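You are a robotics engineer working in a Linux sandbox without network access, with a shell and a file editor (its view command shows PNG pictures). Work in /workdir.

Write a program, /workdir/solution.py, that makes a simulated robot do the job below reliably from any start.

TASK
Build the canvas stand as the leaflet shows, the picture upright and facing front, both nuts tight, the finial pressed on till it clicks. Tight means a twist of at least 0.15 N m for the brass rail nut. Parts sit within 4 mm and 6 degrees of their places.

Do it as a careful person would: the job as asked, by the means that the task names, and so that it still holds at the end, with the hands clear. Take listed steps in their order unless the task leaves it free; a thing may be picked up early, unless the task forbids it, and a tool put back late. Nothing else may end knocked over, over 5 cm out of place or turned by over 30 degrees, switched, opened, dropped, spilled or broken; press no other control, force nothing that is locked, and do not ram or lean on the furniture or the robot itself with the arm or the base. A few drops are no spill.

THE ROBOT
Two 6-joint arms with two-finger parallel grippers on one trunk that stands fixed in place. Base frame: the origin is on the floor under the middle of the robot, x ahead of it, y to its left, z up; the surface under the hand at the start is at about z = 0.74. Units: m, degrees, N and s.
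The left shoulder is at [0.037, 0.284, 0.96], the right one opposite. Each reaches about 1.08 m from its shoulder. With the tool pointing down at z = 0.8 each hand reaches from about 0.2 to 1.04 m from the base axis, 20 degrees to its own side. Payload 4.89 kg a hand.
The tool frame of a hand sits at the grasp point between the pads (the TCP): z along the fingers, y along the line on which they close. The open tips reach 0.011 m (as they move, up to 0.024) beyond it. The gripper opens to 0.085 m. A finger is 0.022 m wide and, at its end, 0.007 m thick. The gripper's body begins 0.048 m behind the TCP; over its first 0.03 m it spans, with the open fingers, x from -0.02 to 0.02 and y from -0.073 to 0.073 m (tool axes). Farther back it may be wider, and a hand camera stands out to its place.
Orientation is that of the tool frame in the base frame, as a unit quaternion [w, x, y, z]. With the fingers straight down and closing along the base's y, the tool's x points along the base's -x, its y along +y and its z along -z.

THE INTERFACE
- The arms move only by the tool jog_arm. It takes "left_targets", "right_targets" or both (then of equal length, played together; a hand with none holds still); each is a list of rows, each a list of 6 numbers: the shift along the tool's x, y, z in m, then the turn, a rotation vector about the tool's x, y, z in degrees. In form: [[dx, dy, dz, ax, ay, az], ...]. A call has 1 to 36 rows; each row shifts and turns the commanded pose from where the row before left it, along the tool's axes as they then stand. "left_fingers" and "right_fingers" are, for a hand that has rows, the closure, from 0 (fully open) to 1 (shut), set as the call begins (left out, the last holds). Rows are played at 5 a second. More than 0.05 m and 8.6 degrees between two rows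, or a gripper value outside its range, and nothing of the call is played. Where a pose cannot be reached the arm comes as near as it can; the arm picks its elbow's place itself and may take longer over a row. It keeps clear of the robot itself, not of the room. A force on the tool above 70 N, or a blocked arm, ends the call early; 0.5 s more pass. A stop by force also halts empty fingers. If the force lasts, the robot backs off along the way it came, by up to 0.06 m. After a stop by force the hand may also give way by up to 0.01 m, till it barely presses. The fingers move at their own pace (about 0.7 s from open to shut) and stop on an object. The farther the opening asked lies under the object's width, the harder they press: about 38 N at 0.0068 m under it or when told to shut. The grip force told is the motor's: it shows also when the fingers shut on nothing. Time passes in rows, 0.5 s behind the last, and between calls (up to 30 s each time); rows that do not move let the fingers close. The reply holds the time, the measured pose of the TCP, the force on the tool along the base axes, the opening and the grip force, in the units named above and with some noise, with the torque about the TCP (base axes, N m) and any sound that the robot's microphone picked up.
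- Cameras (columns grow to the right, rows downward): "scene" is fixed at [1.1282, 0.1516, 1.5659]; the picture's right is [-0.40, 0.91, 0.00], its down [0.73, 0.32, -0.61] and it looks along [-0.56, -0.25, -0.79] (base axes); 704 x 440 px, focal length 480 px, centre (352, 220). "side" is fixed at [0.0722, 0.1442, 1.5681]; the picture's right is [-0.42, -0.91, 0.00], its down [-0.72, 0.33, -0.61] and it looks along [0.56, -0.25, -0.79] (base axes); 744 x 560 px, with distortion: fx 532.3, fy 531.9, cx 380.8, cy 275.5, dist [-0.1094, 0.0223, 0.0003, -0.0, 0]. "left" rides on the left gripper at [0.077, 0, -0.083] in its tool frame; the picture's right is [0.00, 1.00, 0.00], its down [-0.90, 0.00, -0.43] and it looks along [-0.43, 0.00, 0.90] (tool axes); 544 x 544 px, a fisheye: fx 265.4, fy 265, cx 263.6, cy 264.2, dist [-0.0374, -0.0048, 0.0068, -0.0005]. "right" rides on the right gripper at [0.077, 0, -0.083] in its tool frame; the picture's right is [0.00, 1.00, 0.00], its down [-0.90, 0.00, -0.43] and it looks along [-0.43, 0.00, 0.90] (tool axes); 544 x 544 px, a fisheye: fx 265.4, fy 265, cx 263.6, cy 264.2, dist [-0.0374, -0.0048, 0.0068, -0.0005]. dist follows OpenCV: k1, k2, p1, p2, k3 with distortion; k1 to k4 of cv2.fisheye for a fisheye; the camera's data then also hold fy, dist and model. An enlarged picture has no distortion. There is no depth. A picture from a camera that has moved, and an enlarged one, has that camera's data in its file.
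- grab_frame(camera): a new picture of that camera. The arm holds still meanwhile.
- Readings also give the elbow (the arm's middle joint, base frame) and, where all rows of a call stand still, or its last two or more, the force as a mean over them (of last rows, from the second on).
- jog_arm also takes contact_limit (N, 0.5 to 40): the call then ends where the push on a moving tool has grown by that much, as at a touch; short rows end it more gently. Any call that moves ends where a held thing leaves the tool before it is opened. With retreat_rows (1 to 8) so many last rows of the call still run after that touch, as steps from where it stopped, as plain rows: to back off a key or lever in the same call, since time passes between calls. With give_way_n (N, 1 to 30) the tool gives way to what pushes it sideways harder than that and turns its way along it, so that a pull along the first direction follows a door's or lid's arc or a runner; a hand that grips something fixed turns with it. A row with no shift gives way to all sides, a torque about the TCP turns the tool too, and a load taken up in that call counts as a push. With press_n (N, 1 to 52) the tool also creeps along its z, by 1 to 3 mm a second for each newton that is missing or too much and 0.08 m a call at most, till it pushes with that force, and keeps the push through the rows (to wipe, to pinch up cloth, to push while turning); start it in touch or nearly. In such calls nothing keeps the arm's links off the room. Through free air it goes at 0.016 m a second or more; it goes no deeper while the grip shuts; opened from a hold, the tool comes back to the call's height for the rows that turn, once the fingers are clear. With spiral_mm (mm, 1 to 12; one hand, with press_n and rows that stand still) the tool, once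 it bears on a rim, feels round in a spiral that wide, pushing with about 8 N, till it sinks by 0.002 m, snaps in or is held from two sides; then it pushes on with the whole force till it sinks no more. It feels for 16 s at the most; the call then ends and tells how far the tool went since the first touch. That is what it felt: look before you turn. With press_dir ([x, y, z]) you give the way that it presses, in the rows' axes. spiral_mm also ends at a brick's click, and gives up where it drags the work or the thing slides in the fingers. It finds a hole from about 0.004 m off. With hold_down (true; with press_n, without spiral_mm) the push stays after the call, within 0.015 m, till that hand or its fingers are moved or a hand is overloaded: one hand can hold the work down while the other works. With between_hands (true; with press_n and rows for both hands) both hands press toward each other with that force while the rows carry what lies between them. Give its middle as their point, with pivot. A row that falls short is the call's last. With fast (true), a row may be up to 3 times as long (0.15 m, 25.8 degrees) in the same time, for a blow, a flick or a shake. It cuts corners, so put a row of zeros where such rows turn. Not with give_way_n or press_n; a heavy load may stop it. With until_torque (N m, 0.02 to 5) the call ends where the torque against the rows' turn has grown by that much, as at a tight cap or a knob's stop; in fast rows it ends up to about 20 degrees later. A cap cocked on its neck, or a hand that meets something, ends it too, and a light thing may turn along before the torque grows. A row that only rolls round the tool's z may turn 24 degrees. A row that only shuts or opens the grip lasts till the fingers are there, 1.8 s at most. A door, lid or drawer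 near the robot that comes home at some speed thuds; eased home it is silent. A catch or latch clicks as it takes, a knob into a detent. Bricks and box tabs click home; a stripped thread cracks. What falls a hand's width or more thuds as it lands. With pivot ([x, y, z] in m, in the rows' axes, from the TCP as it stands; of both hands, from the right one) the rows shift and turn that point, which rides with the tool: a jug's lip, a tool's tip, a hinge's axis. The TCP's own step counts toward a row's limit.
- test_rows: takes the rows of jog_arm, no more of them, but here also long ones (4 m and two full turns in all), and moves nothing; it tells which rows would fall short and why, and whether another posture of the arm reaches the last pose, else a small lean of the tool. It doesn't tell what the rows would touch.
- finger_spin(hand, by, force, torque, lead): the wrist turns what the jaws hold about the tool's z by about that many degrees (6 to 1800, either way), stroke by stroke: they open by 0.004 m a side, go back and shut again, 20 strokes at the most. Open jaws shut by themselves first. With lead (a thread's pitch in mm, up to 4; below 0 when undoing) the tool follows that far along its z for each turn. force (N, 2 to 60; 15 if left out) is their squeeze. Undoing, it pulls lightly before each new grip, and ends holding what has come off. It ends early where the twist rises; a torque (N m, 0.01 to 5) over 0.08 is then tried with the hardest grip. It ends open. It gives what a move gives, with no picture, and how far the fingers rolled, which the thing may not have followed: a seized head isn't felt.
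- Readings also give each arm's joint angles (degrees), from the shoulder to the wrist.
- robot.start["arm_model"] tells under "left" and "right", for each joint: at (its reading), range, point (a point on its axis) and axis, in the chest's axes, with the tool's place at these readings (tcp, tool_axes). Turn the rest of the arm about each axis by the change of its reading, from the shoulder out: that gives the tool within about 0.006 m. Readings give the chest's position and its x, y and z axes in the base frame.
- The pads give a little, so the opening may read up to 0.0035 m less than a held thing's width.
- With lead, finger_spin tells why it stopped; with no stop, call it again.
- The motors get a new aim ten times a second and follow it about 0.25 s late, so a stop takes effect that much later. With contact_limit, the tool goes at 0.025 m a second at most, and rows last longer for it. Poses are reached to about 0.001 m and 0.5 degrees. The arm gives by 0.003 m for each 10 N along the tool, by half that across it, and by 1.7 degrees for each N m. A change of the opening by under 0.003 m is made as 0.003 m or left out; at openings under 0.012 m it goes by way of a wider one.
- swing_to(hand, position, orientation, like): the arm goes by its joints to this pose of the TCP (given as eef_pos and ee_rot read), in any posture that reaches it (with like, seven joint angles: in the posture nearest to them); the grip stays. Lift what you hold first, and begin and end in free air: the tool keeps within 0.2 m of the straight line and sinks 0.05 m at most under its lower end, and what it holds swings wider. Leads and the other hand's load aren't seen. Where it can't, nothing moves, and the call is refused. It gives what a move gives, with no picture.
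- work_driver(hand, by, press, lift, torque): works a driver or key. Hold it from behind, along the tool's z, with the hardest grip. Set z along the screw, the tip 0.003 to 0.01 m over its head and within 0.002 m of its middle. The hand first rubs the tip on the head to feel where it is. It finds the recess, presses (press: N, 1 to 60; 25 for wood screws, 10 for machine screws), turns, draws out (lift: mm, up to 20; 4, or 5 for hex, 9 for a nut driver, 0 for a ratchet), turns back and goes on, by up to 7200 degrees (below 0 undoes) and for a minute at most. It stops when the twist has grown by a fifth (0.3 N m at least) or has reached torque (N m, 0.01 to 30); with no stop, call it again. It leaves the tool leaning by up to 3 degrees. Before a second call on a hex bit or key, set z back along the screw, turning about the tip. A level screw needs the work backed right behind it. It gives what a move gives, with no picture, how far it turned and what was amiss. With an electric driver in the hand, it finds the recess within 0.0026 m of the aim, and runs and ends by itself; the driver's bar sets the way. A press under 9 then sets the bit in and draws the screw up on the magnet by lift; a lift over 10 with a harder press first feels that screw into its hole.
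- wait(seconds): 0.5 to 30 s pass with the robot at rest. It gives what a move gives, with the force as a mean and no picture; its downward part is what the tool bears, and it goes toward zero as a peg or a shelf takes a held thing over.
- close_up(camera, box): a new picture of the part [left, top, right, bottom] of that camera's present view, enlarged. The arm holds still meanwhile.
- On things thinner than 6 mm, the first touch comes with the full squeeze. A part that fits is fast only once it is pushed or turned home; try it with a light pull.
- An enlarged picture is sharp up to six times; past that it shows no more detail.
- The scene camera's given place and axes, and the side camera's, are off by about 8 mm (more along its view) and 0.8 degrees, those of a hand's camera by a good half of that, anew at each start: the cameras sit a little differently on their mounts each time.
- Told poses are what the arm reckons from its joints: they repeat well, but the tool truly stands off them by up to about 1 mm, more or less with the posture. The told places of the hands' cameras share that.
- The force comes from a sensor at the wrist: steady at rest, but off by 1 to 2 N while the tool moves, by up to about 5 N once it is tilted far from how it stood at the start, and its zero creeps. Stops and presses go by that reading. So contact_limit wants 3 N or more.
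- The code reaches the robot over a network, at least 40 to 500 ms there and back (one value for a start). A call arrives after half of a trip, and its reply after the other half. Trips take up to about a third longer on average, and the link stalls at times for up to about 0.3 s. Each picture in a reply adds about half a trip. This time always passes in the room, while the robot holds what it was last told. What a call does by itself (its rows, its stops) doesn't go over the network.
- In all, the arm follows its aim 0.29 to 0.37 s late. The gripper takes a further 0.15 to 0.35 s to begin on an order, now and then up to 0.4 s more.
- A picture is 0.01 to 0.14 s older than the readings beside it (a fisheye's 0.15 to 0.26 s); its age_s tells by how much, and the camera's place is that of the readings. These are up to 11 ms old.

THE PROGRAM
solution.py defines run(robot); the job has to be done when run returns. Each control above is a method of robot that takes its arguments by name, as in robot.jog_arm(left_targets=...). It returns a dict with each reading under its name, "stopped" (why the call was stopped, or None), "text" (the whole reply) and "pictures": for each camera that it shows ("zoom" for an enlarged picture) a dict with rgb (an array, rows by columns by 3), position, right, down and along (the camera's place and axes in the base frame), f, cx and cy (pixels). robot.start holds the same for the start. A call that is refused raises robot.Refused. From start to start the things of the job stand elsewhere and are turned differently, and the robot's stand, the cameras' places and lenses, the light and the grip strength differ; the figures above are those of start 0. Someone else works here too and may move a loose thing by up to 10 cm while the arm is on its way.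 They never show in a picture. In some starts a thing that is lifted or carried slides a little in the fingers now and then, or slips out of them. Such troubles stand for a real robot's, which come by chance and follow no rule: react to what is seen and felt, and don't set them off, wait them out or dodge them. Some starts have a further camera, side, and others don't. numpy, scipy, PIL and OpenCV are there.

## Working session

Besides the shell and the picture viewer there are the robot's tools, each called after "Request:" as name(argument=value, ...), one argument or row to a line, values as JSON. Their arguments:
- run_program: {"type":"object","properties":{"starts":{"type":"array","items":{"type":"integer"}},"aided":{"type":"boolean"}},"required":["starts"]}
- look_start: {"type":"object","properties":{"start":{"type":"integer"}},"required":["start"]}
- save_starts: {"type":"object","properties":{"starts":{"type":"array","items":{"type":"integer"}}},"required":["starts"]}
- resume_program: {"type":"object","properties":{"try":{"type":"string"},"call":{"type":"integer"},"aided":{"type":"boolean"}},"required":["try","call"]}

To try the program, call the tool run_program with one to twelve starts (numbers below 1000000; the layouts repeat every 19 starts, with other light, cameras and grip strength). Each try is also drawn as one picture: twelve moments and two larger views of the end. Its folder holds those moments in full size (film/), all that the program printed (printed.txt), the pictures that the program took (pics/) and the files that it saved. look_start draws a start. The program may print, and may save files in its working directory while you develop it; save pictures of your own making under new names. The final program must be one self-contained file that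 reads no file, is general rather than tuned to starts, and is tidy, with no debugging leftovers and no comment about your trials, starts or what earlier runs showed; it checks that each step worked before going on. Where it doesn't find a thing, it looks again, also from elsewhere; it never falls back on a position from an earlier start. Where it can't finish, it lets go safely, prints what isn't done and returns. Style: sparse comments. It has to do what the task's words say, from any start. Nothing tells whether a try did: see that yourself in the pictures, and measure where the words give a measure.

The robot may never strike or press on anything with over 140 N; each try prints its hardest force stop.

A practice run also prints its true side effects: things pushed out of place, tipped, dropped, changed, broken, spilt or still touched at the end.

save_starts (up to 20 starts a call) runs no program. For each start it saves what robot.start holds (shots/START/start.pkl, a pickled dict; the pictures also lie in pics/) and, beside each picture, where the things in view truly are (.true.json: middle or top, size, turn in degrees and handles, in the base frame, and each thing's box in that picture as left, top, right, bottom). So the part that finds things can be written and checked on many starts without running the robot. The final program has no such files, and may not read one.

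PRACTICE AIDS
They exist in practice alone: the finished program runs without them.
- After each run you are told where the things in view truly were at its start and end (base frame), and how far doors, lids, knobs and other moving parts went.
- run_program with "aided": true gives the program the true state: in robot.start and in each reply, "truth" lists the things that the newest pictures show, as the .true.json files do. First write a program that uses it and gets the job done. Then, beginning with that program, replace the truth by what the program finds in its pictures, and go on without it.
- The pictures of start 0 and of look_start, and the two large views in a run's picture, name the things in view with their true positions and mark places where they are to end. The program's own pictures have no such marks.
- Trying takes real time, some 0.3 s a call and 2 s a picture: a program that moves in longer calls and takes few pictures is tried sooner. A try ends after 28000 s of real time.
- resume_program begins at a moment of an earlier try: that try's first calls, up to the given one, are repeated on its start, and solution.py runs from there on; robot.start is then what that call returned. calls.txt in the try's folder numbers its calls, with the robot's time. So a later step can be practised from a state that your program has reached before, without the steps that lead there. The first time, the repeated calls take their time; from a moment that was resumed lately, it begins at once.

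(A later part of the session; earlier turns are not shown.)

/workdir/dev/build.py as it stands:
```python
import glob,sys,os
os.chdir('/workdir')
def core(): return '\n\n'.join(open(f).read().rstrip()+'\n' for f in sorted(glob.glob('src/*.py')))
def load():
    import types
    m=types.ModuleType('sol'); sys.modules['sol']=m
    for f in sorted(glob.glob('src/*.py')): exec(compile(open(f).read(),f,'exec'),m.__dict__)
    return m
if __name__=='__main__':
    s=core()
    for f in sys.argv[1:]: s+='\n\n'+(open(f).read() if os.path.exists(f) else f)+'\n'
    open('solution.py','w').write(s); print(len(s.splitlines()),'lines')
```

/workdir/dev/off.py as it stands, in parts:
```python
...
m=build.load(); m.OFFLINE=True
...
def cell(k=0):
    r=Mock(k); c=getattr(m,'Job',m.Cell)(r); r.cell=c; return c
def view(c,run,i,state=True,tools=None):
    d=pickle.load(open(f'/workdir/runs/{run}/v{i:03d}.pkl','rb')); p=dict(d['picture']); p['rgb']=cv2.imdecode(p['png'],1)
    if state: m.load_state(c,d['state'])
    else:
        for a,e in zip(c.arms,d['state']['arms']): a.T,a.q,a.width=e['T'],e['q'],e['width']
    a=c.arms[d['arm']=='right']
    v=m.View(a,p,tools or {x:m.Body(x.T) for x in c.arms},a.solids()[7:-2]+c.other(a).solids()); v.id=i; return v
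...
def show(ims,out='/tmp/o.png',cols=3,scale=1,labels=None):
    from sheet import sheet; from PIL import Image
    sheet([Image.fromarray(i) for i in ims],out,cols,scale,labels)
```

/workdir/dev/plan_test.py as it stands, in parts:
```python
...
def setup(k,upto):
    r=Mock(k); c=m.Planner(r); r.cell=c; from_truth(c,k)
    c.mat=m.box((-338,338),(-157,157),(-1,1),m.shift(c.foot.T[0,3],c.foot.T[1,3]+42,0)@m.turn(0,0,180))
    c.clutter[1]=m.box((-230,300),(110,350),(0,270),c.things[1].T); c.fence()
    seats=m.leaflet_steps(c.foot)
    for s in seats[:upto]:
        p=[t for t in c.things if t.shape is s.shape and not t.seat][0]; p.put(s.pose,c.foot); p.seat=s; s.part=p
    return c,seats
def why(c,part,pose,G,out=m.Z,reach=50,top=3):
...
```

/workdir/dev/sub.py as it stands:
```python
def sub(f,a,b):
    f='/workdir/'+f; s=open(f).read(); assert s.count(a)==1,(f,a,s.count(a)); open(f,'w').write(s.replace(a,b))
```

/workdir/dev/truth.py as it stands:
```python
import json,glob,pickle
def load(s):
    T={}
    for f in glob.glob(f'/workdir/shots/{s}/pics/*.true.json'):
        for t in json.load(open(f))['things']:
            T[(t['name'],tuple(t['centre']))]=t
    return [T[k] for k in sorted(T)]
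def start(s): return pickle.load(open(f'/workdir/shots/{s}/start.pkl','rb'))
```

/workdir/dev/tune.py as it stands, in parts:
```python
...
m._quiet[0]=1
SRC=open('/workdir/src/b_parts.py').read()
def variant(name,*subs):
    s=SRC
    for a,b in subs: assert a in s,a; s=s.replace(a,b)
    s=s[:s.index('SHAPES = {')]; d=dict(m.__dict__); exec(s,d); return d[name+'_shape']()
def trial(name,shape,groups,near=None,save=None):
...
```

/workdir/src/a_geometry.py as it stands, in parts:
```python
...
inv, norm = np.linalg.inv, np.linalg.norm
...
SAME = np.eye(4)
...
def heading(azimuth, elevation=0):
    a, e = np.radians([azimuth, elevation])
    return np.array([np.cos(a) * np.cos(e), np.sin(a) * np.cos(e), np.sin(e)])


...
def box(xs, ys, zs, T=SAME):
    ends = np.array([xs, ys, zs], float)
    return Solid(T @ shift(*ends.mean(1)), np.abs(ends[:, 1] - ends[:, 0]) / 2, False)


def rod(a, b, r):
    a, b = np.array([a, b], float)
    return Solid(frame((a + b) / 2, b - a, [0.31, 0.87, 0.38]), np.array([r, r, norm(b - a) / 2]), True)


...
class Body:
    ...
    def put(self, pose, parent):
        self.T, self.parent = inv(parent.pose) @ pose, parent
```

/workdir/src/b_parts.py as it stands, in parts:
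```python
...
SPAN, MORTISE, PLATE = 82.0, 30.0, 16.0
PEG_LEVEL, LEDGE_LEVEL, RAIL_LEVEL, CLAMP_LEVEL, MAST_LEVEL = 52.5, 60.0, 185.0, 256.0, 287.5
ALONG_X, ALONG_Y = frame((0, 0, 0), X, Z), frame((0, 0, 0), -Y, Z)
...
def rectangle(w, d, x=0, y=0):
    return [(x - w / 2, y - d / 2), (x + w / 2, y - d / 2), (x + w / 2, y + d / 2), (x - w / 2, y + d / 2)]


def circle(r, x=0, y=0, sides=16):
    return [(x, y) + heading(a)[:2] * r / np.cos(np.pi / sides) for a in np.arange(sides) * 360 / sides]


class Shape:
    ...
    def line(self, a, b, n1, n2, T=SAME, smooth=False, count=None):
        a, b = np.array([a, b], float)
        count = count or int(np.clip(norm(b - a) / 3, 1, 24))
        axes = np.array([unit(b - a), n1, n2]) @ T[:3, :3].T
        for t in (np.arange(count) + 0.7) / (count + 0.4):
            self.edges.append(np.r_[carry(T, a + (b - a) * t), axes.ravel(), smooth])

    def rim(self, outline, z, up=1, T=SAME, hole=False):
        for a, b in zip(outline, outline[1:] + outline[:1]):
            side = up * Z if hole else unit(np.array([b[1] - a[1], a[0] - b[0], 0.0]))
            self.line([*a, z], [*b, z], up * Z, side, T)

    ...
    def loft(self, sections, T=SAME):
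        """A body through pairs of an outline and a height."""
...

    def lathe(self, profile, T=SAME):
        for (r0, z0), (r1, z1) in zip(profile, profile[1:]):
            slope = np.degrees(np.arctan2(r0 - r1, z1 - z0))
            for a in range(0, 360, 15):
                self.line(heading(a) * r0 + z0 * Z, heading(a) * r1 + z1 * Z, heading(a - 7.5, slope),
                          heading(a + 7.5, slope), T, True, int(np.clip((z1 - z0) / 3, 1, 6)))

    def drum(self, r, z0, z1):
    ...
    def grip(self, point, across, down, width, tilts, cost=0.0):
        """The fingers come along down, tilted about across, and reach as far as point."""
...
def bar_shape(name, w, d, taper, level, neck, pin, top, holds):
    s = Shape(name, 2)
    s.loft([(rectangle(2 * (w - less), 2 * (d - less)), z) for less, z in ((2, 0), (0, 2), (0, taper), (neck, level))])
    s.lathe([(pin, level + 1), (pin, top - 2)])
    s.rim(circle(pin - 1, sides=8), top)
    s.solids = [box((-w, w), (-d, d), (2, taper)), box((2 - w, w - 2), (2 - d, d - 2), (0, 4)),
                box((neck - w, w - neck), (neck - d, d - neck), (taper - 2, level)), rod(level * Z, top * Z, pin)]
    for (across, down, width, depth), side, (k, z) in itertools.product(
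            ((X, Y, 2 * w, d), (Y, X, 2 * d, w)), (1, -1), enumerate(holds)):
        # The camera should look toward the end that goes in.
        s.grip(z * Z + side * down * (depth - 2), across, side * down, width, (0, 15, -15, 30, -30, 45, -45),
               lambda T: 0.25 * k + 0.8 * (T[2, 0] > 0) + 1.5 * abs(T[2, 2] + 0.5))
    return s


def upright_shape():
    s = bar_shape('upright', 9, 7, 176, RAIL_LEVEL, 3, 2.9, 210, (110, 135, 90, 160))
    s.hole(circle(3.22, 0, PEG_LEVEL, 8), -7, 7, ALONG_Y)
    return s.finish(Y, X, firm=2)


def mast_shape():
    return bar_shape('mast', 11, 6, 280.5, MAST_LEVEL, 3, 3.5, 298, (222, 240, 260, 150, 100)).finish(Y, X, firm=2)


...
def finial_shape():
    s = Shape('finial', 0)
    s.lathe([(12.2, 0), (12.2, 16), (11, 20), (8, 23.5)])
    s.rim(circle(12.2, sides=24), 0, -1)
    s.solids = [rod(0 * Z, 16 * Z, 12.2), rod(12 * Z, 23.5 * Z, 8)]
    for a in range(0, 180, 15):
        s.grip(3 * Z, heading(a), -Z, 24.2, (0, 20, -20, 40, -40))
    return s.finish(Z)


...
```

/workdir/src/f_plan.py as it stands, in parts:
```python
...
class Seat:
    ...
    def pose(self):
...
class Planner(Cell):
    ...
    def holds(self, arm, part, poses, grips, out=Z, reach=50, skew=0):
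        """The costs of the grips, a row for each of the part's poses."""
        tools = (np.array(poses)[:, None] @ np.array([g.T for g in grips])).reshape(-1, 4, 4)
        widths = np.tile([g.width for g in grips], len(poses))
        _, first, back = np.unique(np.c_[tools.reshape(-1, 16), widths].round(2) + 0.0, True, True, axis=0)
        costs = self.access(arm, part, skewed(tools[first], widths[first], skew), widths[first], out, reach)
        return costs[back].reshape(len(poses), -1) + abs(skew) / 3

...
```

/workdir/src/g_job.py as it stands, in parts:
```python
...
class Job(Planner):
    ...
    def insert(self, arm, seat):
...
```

```bash
cd /workdir; cat > /tmp/w.py <<'E'
import sys; sys.path.insert(0,'/workdir/dev')
from plan_test import *
for k in (1,10,13,18):
    c,seats=setup(k,5)
    p=[t for t in c.things if t.shape.name=='rail'][0]
    print(k,'rail',p.middle,p.pose[:3,0].round(2).tolist(),'foot',c.foot.T[:3,3])
    why(c,p,p.pose,p.shape.grips,top=2)
    for sk in (0,9,-9,15,-15,20,-20):
        print(sk,[round(float(np.min(c.holds(a,p,[p.pose],p.shape.grips,skew=sk))),1) for a in c.arms],end=' ')
    print()
c,seats=setup(17,11); s=seats[11]; print('pot',s.pose[:3,3]); why(c,None,s.pose,s.shape.grips,reach=30,top=4)
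E
python3 /tmp/w.py
```

```text
1 rail [ 983. -246.  747.] [0.16, 0.99, 0.0] foot [ 653. -158.    0.]
   left 0 in reach
   right 24 in reach
      -54.7 stop 0 leaflet w 28 [-26.   0.  28.] z [0.0, 0.3, -1.0]
      -54.7 stop 0 leaflet w 28 [-26.   0.  28.] z [0.0, 0.3, -1.0]
0 [inf, inf] 9 [inf, inf] -9 [inf, inf] 15 [inf, 5.2] -15 [inf, 5.2] 20 [inf, 6.9] -20 [inf, 6.9] 
10 rail [1029. -136.  747.] [-0.16, -0.99, 0.0] foot [ 700. -120.    0.]
   left 0 in reach
   right 0 in reach
0 [inf, inf] 9 [inf, inf] -9 [inf, inf] 15 [inf, inf] -15 [inf, inf] 20 [inf, inf] -20 [inf, inf] 
13 rail [962.   3. 747.] [-0.21, -0.98, 0.0] foot [653.   1.   0.]
   left 0 in reach
   right 12 in reach
      -69.2 stop 1 leaflet w 28 [52.  0. 28.] z [0.1, 0.5, -0.9]
      -69.2 stop 1 leaflet w 28 [52.  0. 28.] z [0.1, 0.5, -0.9]
0 [inf, inf] 9 [inf, inf] -9 [inf, inf] 15 [5.4, inf] -15 [5.4, inf] 20 [6.9, inf] -20 [6.9, inf] 
18 rail [978.  41. 747.] [-0.12, -0.99, 0.0] foot [663. -15.   0.]
   left 0 in reach
   right 2 in reach
      -108.9 stop 0 clutter4 w 28 [59.  0. 27.] z [0.1, 0.7, -0.7]
      -108.9 stop 0 clutter4 w 28 [59.  0. 27.] z [0.1, 0.7, -0.7]
0 [inf, inf] 9 [inf, inf] -9 [inf, inf] 15 [5.2, inf] -15 [5.2, inf] 20 [6.9, inf] -20 [6.9, inf] 
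pot [ 605.1 -139.   756. ]
   left 100 in reach
      -12.8 stop 3 ledge w 45 [-6.  0. 44.] z [0.6, -0.0, -0.8]
      -12.8 stop 3 ledge w 45 [-6.  0. 44.] z [0.6, -0.0, -0.8]
      -14.1 stop 0 nut w 45 [-1.  0. 44.] z [0.3, -0.2, -0.9]
      -15.3 stop 0 nut w 45 [-1.  0. 44.] z [0.3, -0.1, -0.9]
   right 113 in reach
      -7.2 stop 3 ledge w 45 [ 1. -0. 44.] z [-0.3, 0.1, -0.9]
      -7.2 stop 3 ledge w 45 [ 1. -0. 44.] z [-0.3, 0.1, -0.9]
      -8.8 stop 0 leaflet w 45 [ 0.  0. 42.] z [0.0, 0.0, -1.0]
      -8.8 stop 0 leaflet w 45 [ 0.  0. 42.] z [0.0, 0.0, -1.0]
```

```bash
cd /workdir; cat > /tmp/w.py <<'E'
import sys; sys.path.insert(0,'/workdir/dev')
from plan_test import *
for k in (17,14):
    c,seats=setup(k,11); s=seats[11]; print('pot',s.pose[:3,3],'foot',c.foot.T[:3,3],c.foot.T[:3,0],'leaflet',c.things[1].T[:3,3],c.things[1].T[:3,0].round(2).tolist())
    sh=m.Shape('pot')
    for z in (20,28,35):
        sh.grips=[]
        for a in range(0,180,5): sh.grip(z*m.Z,m.heading(a),-m.Z,45,(0,10,-10,20,-20,30,-30))
        print('z',z); why(c,None,s.pose,sh.grips,reach=30,top=2)
E
python3 /tmp/w.py
```

```text
pot [ 605.1 -139.   756. ] foot [609. -83.   0.] [ 1.  -0.1  0. ] leaflet [ 600. -291.    0.] [-1.0, -0.0, 0.0]
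z 20
   left 445 in reach
      -13.8 stop 3 ledge w 45 [-0.  0. 44.] z [0.3, -0.2, -0.9]
      -14.0 stop 0 rail w 45 [-1.  0. 44.] z [0.5, -0.1, -0.9]
   right 473 in reach
      -2.5 stop 0 canvas w 45 [-0.  0. 44.] z [0.1, -0.1, -1.0]
      -2.5 stop 0 canvas w 45 [ 0.  0. 44.] z [-0.1, -0.1, -1.0]
z 28
   left 443 in reach
      -11.3 stop 3 ledge w 45 [-0.  0. 52.] z [0.3, -0.2, -0.9]
      -12.3 stop 3 ledge w 45 [-1.  0. 52.] z [0.3, -0.1, -0.9]
   right 473 in reach
      -1.1 stop 0 canvas w 45 [-0.  0. 52.] z [0.1, -0.1, -1.0]
      -1.1 stop 0 canvas w 45 [ 0.  0. 52.] z [-0.1, -0.1, -1.0]
z 35
   left 441 in reach
      -9.2 stop 0 canvas w 45 [-1. -0. 59.] z [0.3, 0.0, -0.9]
      -9.2 stop 0 canvas w 45 [-1. -0. 59.] z [0.3, 0.0, -0.9]
   right 473 in reach
      3.6 stop 0 leaflet w 45 [ 0.  0. 57.] z [0.0, 0.0, -1.0]
      3.6 stop 0 leaflet w 45 [ 0.  0. 57.] z [0.0, 0.0, -1.0]
pot [631.9 -68.  756. ] foot [629. -12.   0.] [1.  0.1 0. ] leaflet [ 650. -241.    0.] [-1.0, -0.0, 0.0]
z 20
   left 459 in reach
      -5.8 stop 3 ledge w 45 [ 1. -0. 44.] z [-0.5, 0.1, -0.9]
      -5.8 stop 3 ledge w 45 [ 1. -0. 44.] z [-0.5, 0.1, -0.9]
   right 473 in reach
      2.9 stop 0 leaflet w 45 [ 0.  0. 42.] z [0.0, 0.0, -1.0]
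      2.9 stop 0 leaflet w 45 [ 0.  0. 42.] z [0.0, 0.0, -1.0]
z 28
   left 459 in reach
      -7.0 stop 3 ledge w 45 [ 1. -0. 52.] z [-0.5, 0.1, -0.9]
      -7.0 stop 3 ledge w 45 [ 1. -0. 52.] z [-0.5, 0.1, -0.9]
   right 473 in reach
      8.2 stop 0 leaflet w 45 [ 0.  0. 50.] z [0.0, 0.0, -1.0]
      8.2 stop 0 leaflet w 45 [ 0.  0. 50.] z [0.0, 0.0, -1.0]
z 35
   left 457 in reach
      -5.5 stop 3 ledge w 45 [ 1. -0. 59.] z [-0.5, 0.1, -0.9]
      -5.5 stop 3 ledge w 45 [ 1. -0. 59.] z [-0.5, 0.1, -0.9]
   right 473 in reach
      13.2 stop 0 canvas w 45 [ 0.  0. 57.] z [0.0, 0.0, -1.0]
      11.8 stop 0 canvas w 45 [ 0.  0. 57.] z [0.0, 0.0, -1.0]
```

```bash
cd /workdir; cat > /tmp/v.py <<'E'
import sys; sys.path.insert(0,'/workdir/dev')
from off import *
m.log=lambda *a:None
c=cell(0); ims=[]
for i in (48,58,60,76,78,84):
    v=view(c,'019_start0',i); ims.append(v.raw)
show(ims,'/tmp/o.png',3,.8)
E
python3 /tmp/v.py
```

```text
(no output)
```

View /tmp/o.png

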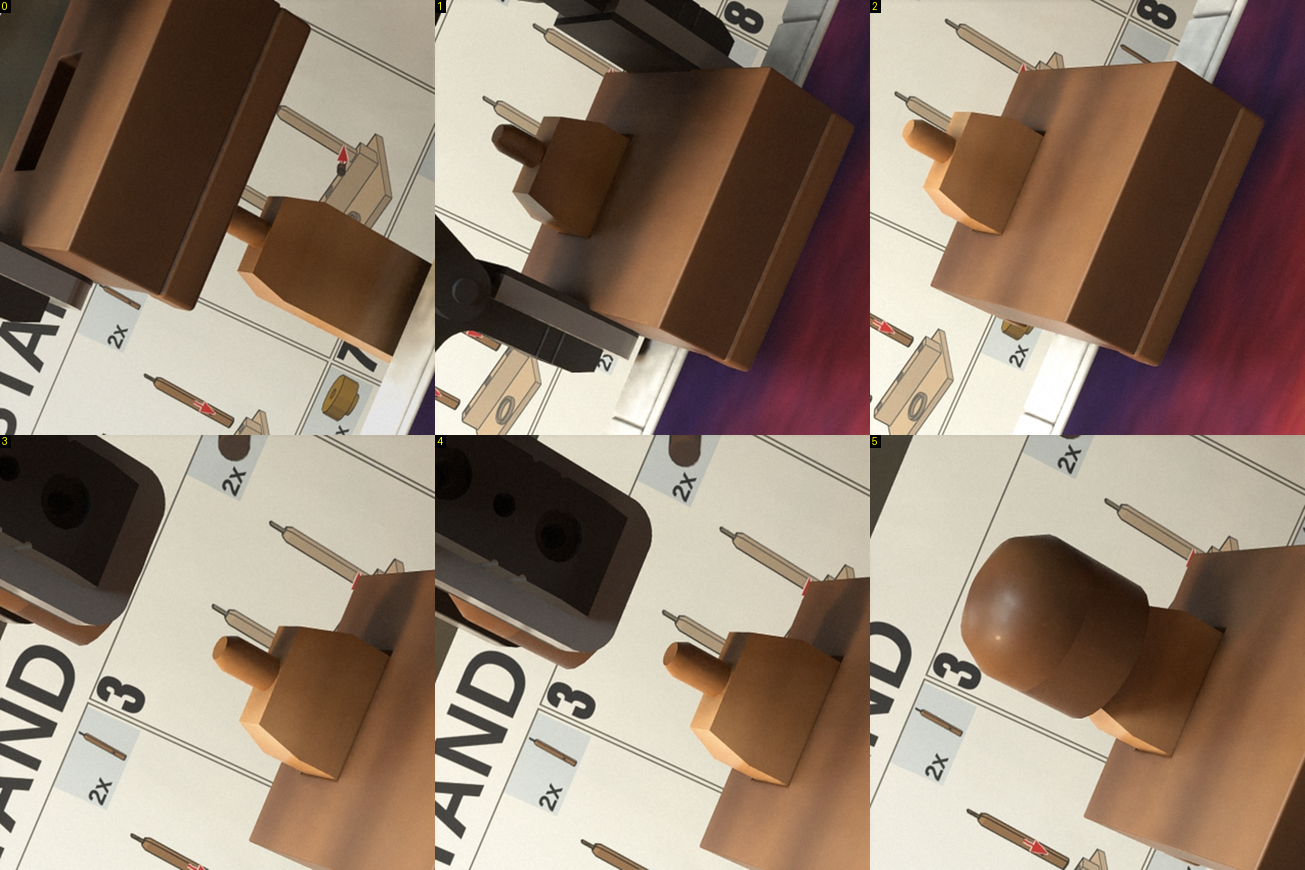

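```bash
cd /workdir; cp -r src /tmp/src_bak0; python3 - <<'E'
import sys; sys.path.insert(0,'dev')
from sub import sub
sub('src/b_parts.py',"s.loft([(rectangle(2 * (w - less), 2 * (d - less)), z) for less, z in ((2, 0), (0, 2), (0, taper), (neck, level))])",
 "s.loft([(rectangle(2 * w - 4, 2 * d - 4), 0), (rectangle(2 * w, 2 * d), 2), (rectangle(2 * w, 2 * d), taper), (rectangle(*neck), level)])")
sub('src/b_parts.py',"box((neck - w, w - neck), (neck - d, d - neck), (taper - 2, level))","box(*np.outer(neck, (-0.5, 0.5)), (taper - 2, level))")
sub('src/b_parts.py',"176, RAIL_LEVEL, 3, 2.9","176, RAIL_LEVEL, (12, 8), 2.9")
sub('src/b_parts.py',"280.5, MAST_LEVEL, 3, 3.5, 298","280.5, MAST_LEVEL, (16, 6), 3.5, 298")
E
cat > /tmp/t.py <<'E'
import sys; sys.path.insert(0,'/workdir/dev')
from tune import *
m.log=lambda *a:None
R='019_start0'; G=[(R,[47,48]),(R,[57,58]),(R,[59,60]),(R,[75,76]),(R,[77,78]),(R,[30,31])]
P=dict(taper=280.5,lev=287.5,a=16,b=6,pin=3.5,top=298)
def ev(P,save=None):
    sh=variant('mast',("280.5, MAST_LEVEL, (16, 6), 3.5, 298","%(taper)s, %(lev)s, (%(a)s, %(b)s), %(pin)s, %(top)s"%P))
    return trial('mast',sh,G,lambda p:p[:,2]>270,save)
best=ev(P); print(best)
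for it in range(2):
  for k,ds in dict(a=(-4,-3,-2,-1,1),b=(-1,1,2,3),pin=(-1,-.5,-.25,.25),taper=(-3,-2,-1,1,2),lev=(-2,-1,-.5,.5,1,2),top=(-2,-1,-.5,.5,1,2)).items():
    base=dict(P)
    for d in ds:
        Q=dict(base); Q[k]+=d; r=ev(Q)
        if r[0]>best[0]: best,P=r,Q
  print(best,P,flush=True)
ev(P,'/tmp/o.png')
E
timeout 560 python3 /tmp/t.py
```

```text
(0.451, 278)
(0.833, 299) {'taper': 279.5, 'lev': 288.0, 'a': 17, 'b': 7, 'pin': 3.0, 'top': 298}
(0.843, 283) {'taper': 280.5, 'lev': 288.0, 'a': 17, 'b': 7, 'pin': 3.0, 'top': 298}
```

View /tmp/o.png

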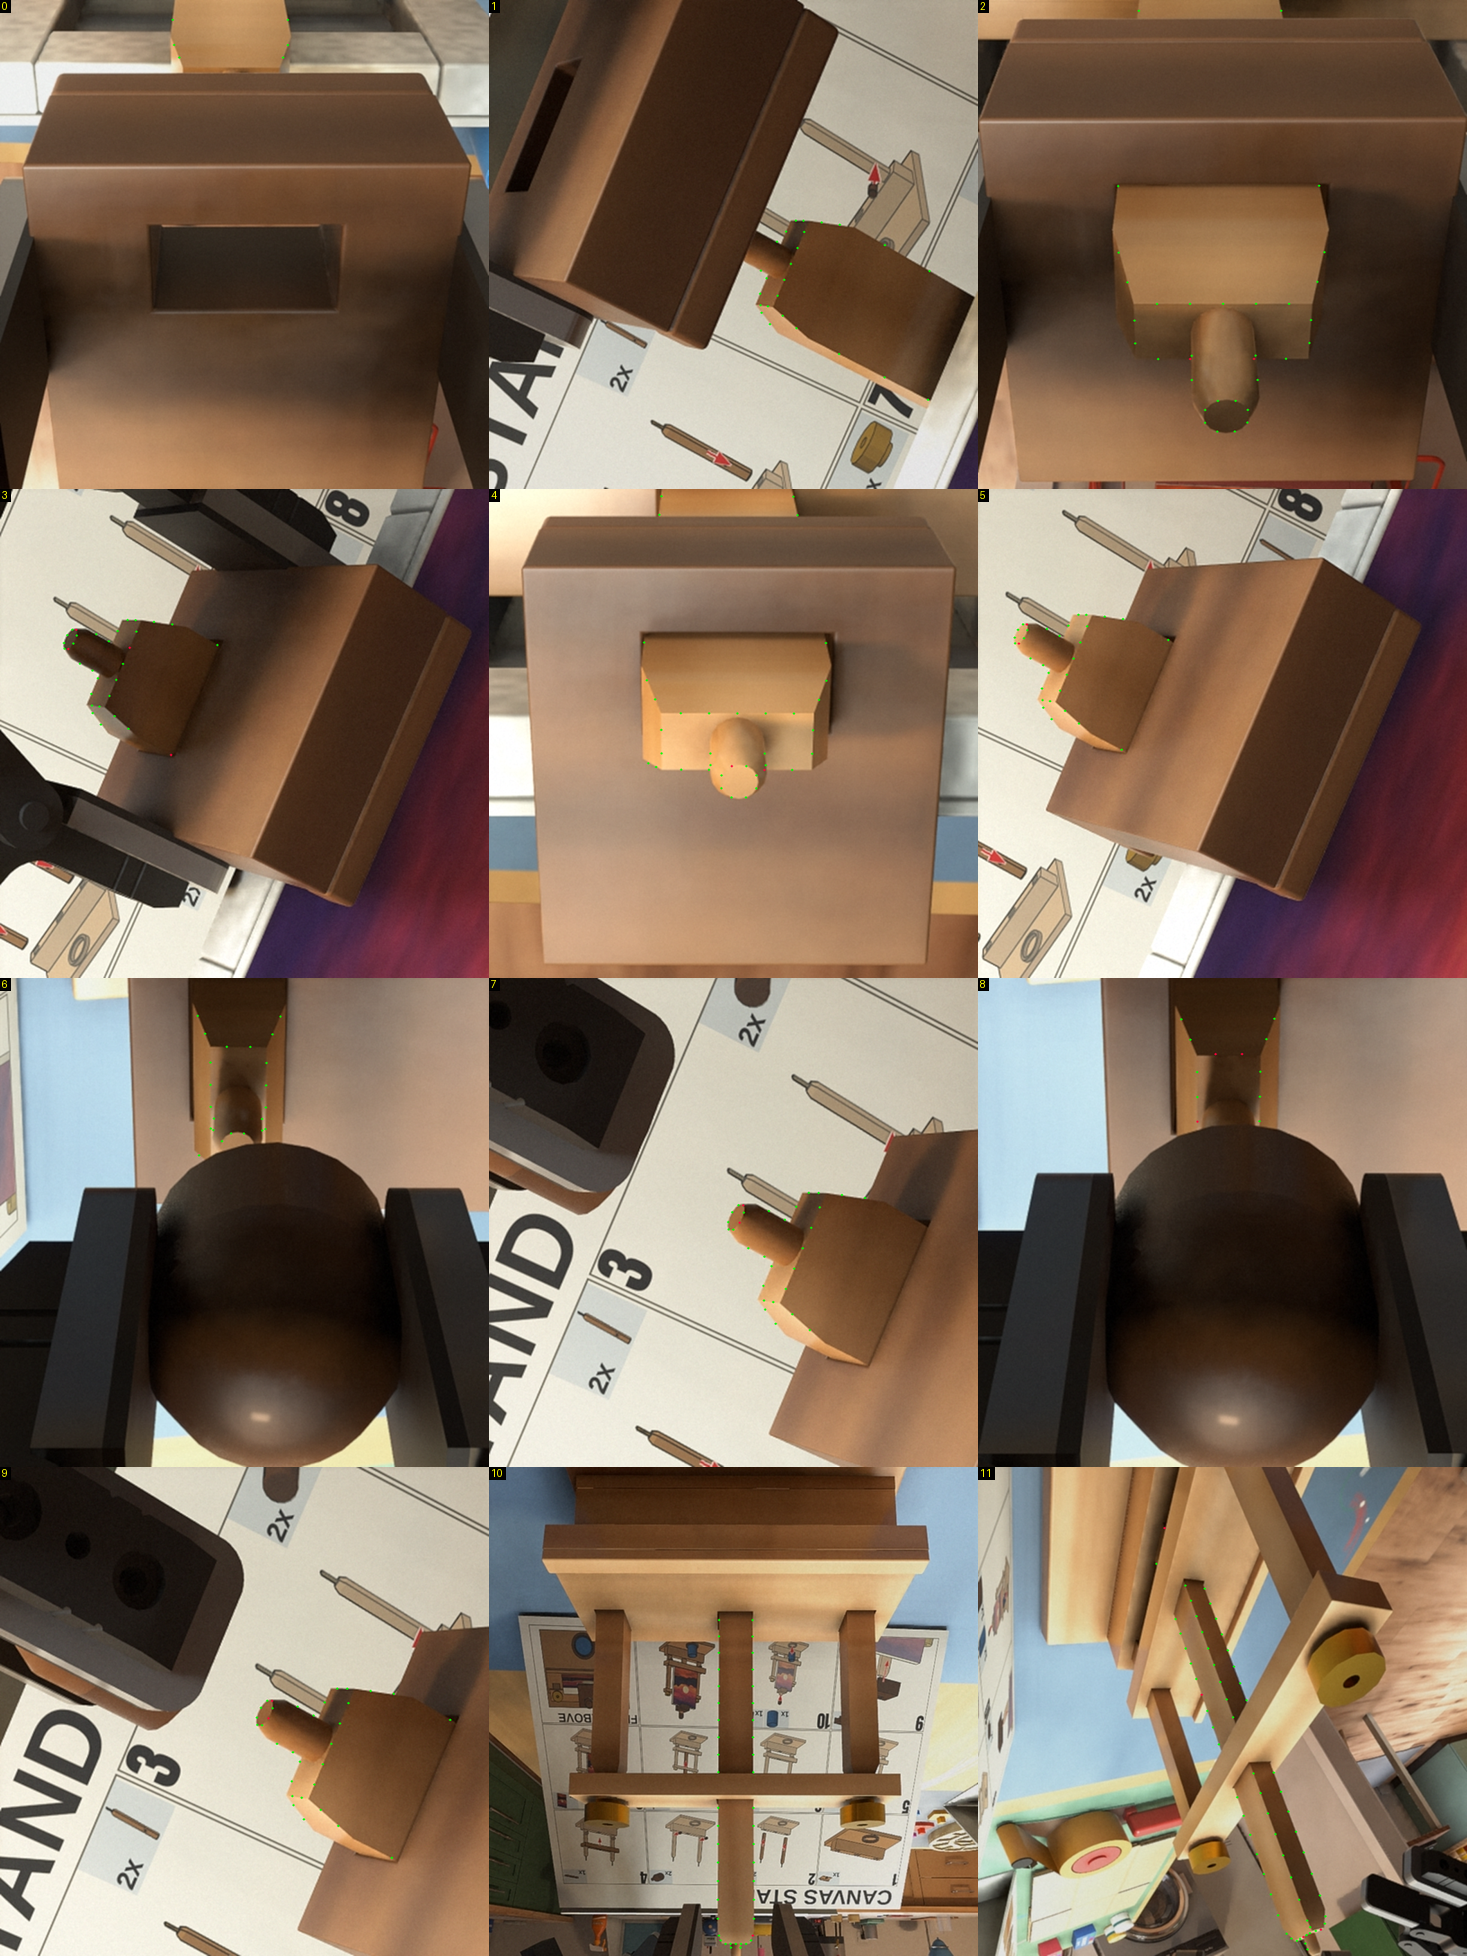

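```bash
cd /workdir; python3 - <<'E'
import sys; sys.path.insert(0,'dev')
from sub import sub
f='src/b_parts.py'
sub(f,"280.5, MAST_LEVEL, (16, 6), 3.5, 298","280, MAST_LEVEL, (17, 7), 3, 298")
sub(f,"256.0, 287.5","256.0, 288.0")
sub(f,"int(np.clip(norm(b - a) / 3, 1, 24))","int(np.clip(norm(b - a) / 2, 1, 24))")
sub(f,'''        for (r0, z0), (r1, z1) in zip(profile, profile[1:]):
            slope = np.degrees(np.arctan2(r0 - r1, z1 - z0))
            for a in range(0, 360, 15):
                self.line(heading(a) * r0 + z0 * Z, heading(a) * r1 + z1 * Z, heading(a - 7.5, slope),
                          heading(a + 7.5, slope), T, True, int(np.clip((z1 - z0) / 3, 1, 6)))
''','''        below = None
        for (r0, z0), (r1, z1) in zip(profile, profile[1:]):
            slope = np.degrees(np.arctan2(r0 - r1, z1 - z0))
            for a in range(0, 360, 15):
                start, count = heading(a) * r0 + z0 * Z, int(np.clip((z1 - z0) / 2, 1, 6))
                if r1:
                    self.line(start, heading(a) * r1 + z1 * Z, heading(a - 7.5, slope), heading(a + 7.5, slope), SAME, True, count)
                if below is not None:
                    self.line(start, heading(a + 15) * r0 + z0 * Z, heading(a + 7.5, below), heading(a + 7.5, slope), SAME, True, 1)
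            below = slope
''')
sub(f,"def lathe(self, profile, T=SAME):","def lathe(self, profile):")
sub(f,"s.lathe([(12.2, 0), (12.2, 16), (11, 20), (8, 23.5)])\n    s.rim(circle(12.2, sides=24), 0, -1)\n    s.solids = [rod(0 * Z, 16 * Z, 12.2), rod(12 * Z, 23.5 * Z, 8)]",
 "s.lathe([(12.2, 0), (12.2, 16), (9, 21), (5, 24), (0, 24)])\n    s.rim(circle(12.1, sides=24), 0, -1)\n    s.solids = [rod(0 * Z, 16 * Z, 12), rod(12 * Z, 21 * Z, 7)]")
E
grep -n "finial" runs/019_start0/log.txt | grep " fit " | cut -c1-60; grep -h "finial" runs/019_start0/printed.txt | head; python3 - <<'E'
import sys; sys.path.insert(0,'/workdir/dev')
import truth
print([t for t in truth.load(0) if 'finial' in t['name'] or 'canvas' in t['name']][:6])
E
cat > /tmp/t.py <<'E'
import sys; sys.path.insert(0,'/workdir/dev')
from tune import *
m.log=lambda *a:None
R='019_start0'; G=[(R,[73]),(R,[74]),(R,[75,76]),(R,[83,84])]
P=dict(r0=12.2,r1=12.2,z1=16,r2=9,z2=21,r3=5,z3=24,rr=12.1)
def ev(P,save=None):
    sh=variant('finial',("[(12.2, 0), (12.2, 16), (9, 21), (5, 24), (0, 24)]","[(%(r0)s,0),(%(r1)s,%(z1)s),(%(r2)s,%(z2)s),(%(r3)s,%(z3)s),(0,%(z3)s)]"%P),("circle(12.1,","circle(%(rr)s,"%P))
    return trial('finial',sh,G,None,save)
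best=ev(P); print(best)
for it in range(3):
  for k,ds in dict(r0=(-.4,-.2,.2),rr=(-.4,-.2,.2),r1=(-.4,-.2,.2),z1=(-3,-2,-1,1,2),r2=(-1,-.5,.5,1,2),z2=(-1,-.5,.5,1),r3=(-1,-.5,.5,1,2),z3=(-1,-.5,.5,1)).items():
    base=dict(P)
    for d in ds:
        Q=dict(base); Q[k]=round(Q[k]+d,2); r=ev(Q)
        if r[0]>best[0]: best,P=r,Q
  print(best,P,flush=True)
ev(P,'/tmp/o.png')
E
timeout 560 python3 /tmp/t.py
```

```text
403:1369.4 c515 fit 46 views [73] finial(0.71 0.95 20) 0.0s
408:1371.2 c517 fit 47 views [74] finial(0.71 0.95 20) 0.0s
422:1391.3 c524 fit 48 views [75, 76] finial(0.43 0.01 10) f
428:1393.4 c527 fit 49 views [77, 78] finial(0.54 0.13 15) f
434:1395.6 c530 fit 50 views [79, 80] finial(0.46 1.00 12) f
443:1402.8 c535 fit 51 views [81, 82] finial(0.56 0.08 14) f
451:1407.4 c539 fit 52 views [83, 84] foot(0.60 0.92 12) upr
[{'name': 'canvas clamp', 'centre': [0.299, -0.039, 0.752], 'size': [0.052, 0.056, 0.025], 'yaw': -119.0, 'tilt': 0, 'foot_top_z': [0.74, 0.765], 'box': [90, -8, 158, 52]}, {'name': 'canvas ledge', 'centre': [0.406, -0.16, 0.751], 'size': [0.208, 0.057, 0.023], 'yaw': -90.0, 'tilt': 0, 'foot_top_z': [0.74, 0.763], 'box': [13, 52, 127, 134]}, {'name': 'little sunset canvas', 'centre': [0.31, -0.187, 0.838], 'size': [0.13, 0.016, 0.18], 'yaw': 65.0, 'tilt': 0, 'foot_top_z': [0.748, 0.928], 'box': [10, 5, 110, 97]}, {'name': 'mast finial', 'centre': [0.47, -0.05, 0.752], 'size': [0.024, 0.024, 0.024], 'yaw': -63.0, 'tilt': 0, 'foot_top_z': [0.74, 0.764], 'box': [101, 99, 124, 121]}, {'name': 'slotted canvas block', 'centre': [0.31, -0.187, 0.756], 'size': [0.08, 0.07, 0.032], 'yaw': -115.0, 'tilt': 0, 'foot_top_z': [0.74, 0.772], 'box': [17, 16, 98, 99]}]
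(0.714, 164)
(0.767, 174) {'r0': 12.0, 'r1': 12.2, 'z1': 16, 'r2': 9.5, 'z2': 20.5, 'r3': 7, 'z3': 23.5, 'rr': 12.3}
(0.767, 174) {'r0': 12.0, 'r1': 12.2, 'z1': 16, 'r2': 9.5, 'z2': 20.5, 'r3': 7, 'z3': 23.5, 'rr': 12.3}
(0.767, 174) {'r0': 12.0, 'r1': 12.2, 'z1': 16, 'r2': 9.5, 'z2': 20.5, 'r3': 7, 'z3': 23.5, 'rr': 12.3}
```

```bash
cd /workdir; python3 -c "
from PIL import Image
i=Image.open('/tmp/o.png'); print(i.size); i.resize((i.width*3//4,i.height*3//4)).save('/tmp/o2.png')"
```

```text
(1467, 978)
```

View /tmp/o2.png

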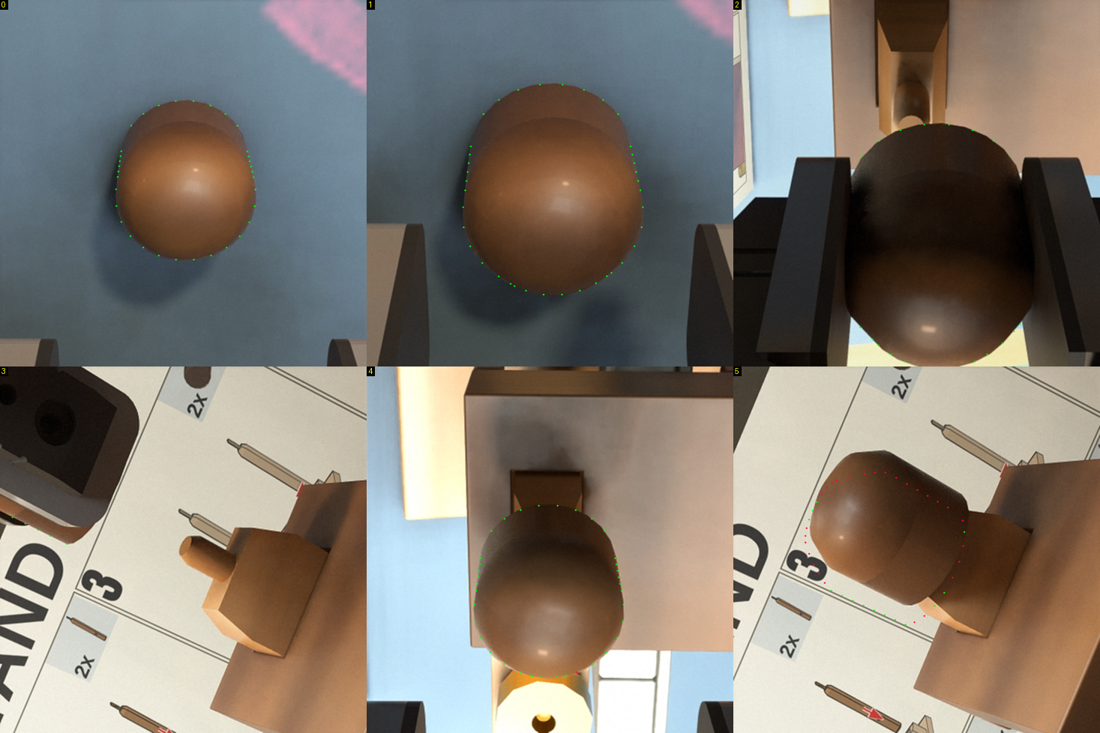

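```bash
cd /workdir; cat > /tmp/t.py <<'E'
import sys; sys.path.insert(0,'/workdir/dev')
from tune import *
import tune, off
m.log=lambda *a:None
_v=off.view
def v2(c,run,i,*a):
    v=_v(c,run,i,*a)
    if i in (83,84) and not a:
        t=[t for t in c.things if t.shape.name=='finial'][0]; t.put(t.seat.pose,c.foot)
    return v
tune.view=v2
R='019_start0'; G=[(R,[73]),(R,[74]),(R,[75]),(R,[83]),(R,[84]),(R,[84])]
P=dict(r0=12.1,r1=12.1,z1=16,r2=9.5,z2=20.5,r3=7,z3=23.5,rr=12.1)
def ev(P,save=None):
    sh=variant('finial',("[(12.2, 0), (12.2, 16), (9, 21), (5, 24), (0, 24)]","[(%(r0)s,0),(%(r1)s,%(z1)s),(%(r2)s,%(z2)s),(%(r3)s,%(z3)s),(0,%(z3)s)]"%P),("circle(12.1,","circle(%(rr)s,"%P))
    return trial('finial',sh,G,None,save)
best=ev(P); print(best)
for it in range(3):
  for k,ds in dict(r0=(-.2,-.1,.1),rr=(-.2,-.1,.1),r1=(-.2,-.1,.1),z1=(-2,-1,-.5,.5,1,2),r2=(-1,-.5,.5,1,2),z2=(-1,-.5,.5,1),r3=(-2,-1,-.5,.5,1,2),z3=(-1,-.5,.5,1)).items():
    base=dict(P)
    for d in ds:
        Q=dict(base); Q[k]=round(Q[k]+d,2); r=ev(Q)
        if r[0]>best[0]: best,P=r,Q
  print(best,P,flush=True)
G=G[2:5]; ev(P,'/tmp/o.png')
E
timeout 560 python3 /tmp/t.py
```

```text
(0.834, 207)
(0.871, 206) {'r0': 12.1, 'r1': 12.2, 'z1': 16, 'r2': 9.5, 'z2': 21.0, 'r3': 5, 'z3': 23.5, 'rr': 12.1}
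(0.932, 206) {'r0': 12.0, 'r1': 12.1, 'z1': 16.5, 'r2': 9.5, 'z2': 21.5, 'r3': 5, 'z3': 23.5, 'rr': 12.2}
(0.94, 205) {'r0': 12.1, 'r1': 12.1, 'z1': 16.5, 'r2': 9.5, 'z2': 21.5, 'r3': 5, 'z3': 23.5, 'rr': 12.2}
```

View /tmp/o.png

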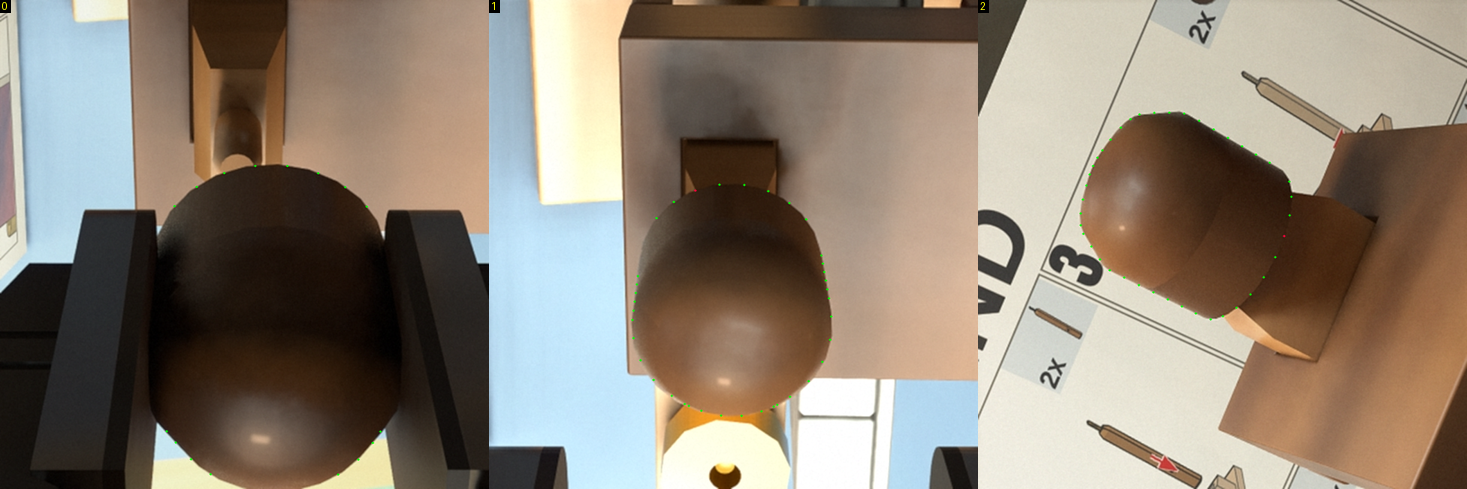

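```bash
cd /workdir; grep -h "heard" runs/*/log.txt | cut -c1-330 | tail -4; grep -h "finger_spin" runs/019_start0/log.txt | tail -1 | cut -c150-600;  sed -n '/MARK 12/,$p' runs/019_start0/log.txt | grep "jog_arm\|measure\|confirm" | tail -14 | sed -E 's/M \[[^]]*\] //; s/ +/ /g' | cut -c1-170; python3 - <<'E'
import sys; sys.path.insert(0,'/workdir/dev')
import truth
for k in list(range(15))+[34,16,17,18]:
    L=truth.load(k); print(k,[(t['name'].split()[-1],t['tilt']) for t in L if t['tilt'] and 'upright' not in t['name'] and 'mast' not in t['name'][-4:]],[(t['yaw']) for t in L if t['name'].endswith('sunset canvas') or t['name'].endswith('foot')],end='; ')
E
```

```text
1402.8 c533    jog_arm r 11 d [ 0.3 -0.  21.1] {'contact_limit': 25} -> [ 596.2 -270.4 1067.4] F [ 0.7 -4.1 21.4] M [0.08, 0.07, -0.03] w 23.8/29 heard: snap
  1.1] M [0.09, 0.05, -0.02] w 38.2/0 fingers rolled: 240.0 strokes: 4 stopped: the twist at the wrist rose to the torque asked for
1385.5 c521 jog_arm r 36 d [ 179.1 -82.3 -309.5] -> [ 593.9 -273.3 1104.5] F [ 0.2 -0.3 0.7] w 23.8/29 
1391.3 c522 jog_arm l 22 d [ 108.8 -578.8 525.2] -> [ 664.3 -173.1 1089.6] F [ 0.3 -4. -2.4] w 53.0/0 
1391.3 c524 measure seat->part [-0.13 -3.32 30.16 0.35 0.03 0.12] foot [ 593.4 -188.4 0.4] 0.2s
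1393.4 c525 jog_arm r 3 d [ 0.1 -3.5 7.7] -> [ 594.4 -275.2 1096.2] F [ 0.4 -0.3 0.6] w 23.8/30 
1393.4 c527 measure seat->part [ 0.34 -0.1 22.38 -0.17 -0.7 -0.39] foot [ 593.2 -188.5 0.3] 0.2s
1395.6 c528 jog_arm r 4 d [ 0. -0. 7.9] {'contact_limit': 9} -> [ 594. -274.4 1089.8] F [-0.1 -0.1 0.8] w 23.8/29 
1395.6 c530 measure seat->part [ 0.51 0.08 15.38 -0.03 0.21 0.29] foot [ 593.1 -188.5 0.2] 0.2s
1397.4 c531 jog_arm r 2 d [-0.6 0.1 2.9] -> [ 595.1 -274.1 1086.3] F [ 0.1 -0.4 0.8] w 23.8/30 
1399.8 c532 jog_arm r 8 d [ 0.1 -0. 7.7] {'contact_limit': 6} -> [ 594.9 -272.3 1078.5] F [ 1.1 -0.6 0.5] w 23.8/30 
1402.8 c533 jog_arm r 11 d [ 0.3 -0. 21.1] {'contact_limit': 25} -> [ 596.2 -270.4 1067.4] F [ 0.7 -4.1 21.4] w 23.8/29 heard: snap
1402.8 c535 measure seat->part [-3.72 0.69 -1.9 -0.2 0.81 0.48] foot [ 592.8 -188. -1.3] 0.2s
1405.2 c536 jog_arm r 1 d [0 0 0] {'right_fingers': 0.623391812865497} -> [ 596.1 -270.3 1067.4] F [ 0.3 -0.2 0.3] w 32.4/0 
1407.4 c537 jog_arm r 7 d [ 0. -0. -70.] -> [ 594.7 -280.7 1126.7] F [ 0.4 -0.6 0.5] w 32.4/0 
1407.4 c539 confirm seat->part [-1.7 0.08 -3.45 0.27 -7.52 -0.03] foot [ 593.5 -187. -0.6] 0.2s
0 [] [-178.0, 65.0]; 1 [] [175.0, 90.0]; 2 [] [179.0, 119.0]; 3 [] [-176.0, 76.0]; 4 [] [175.0, 107.0]; 5 [] [178.0, 90.0]; 6 [] [-180.0, 77.0]; 7 [] [-178.0, 101.0]; 8 [] [-173.0, 87.0]; 9 [] [177.0, 87.0]; 10 [] [-180.0, 105.0]; 11 [] [-178.0, 102.0]; 12 [] [-178.0, 90.0]; 13 [] [-179.0, 83.0]; 14 [] [3.0, 91.0]; 34 [] [-178.0, 95.0]; 16 [] [-175.0, 70.0]; 17 [] [-4.0, 90.0]; 18 [] [-178.0, 78.0]; 
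```

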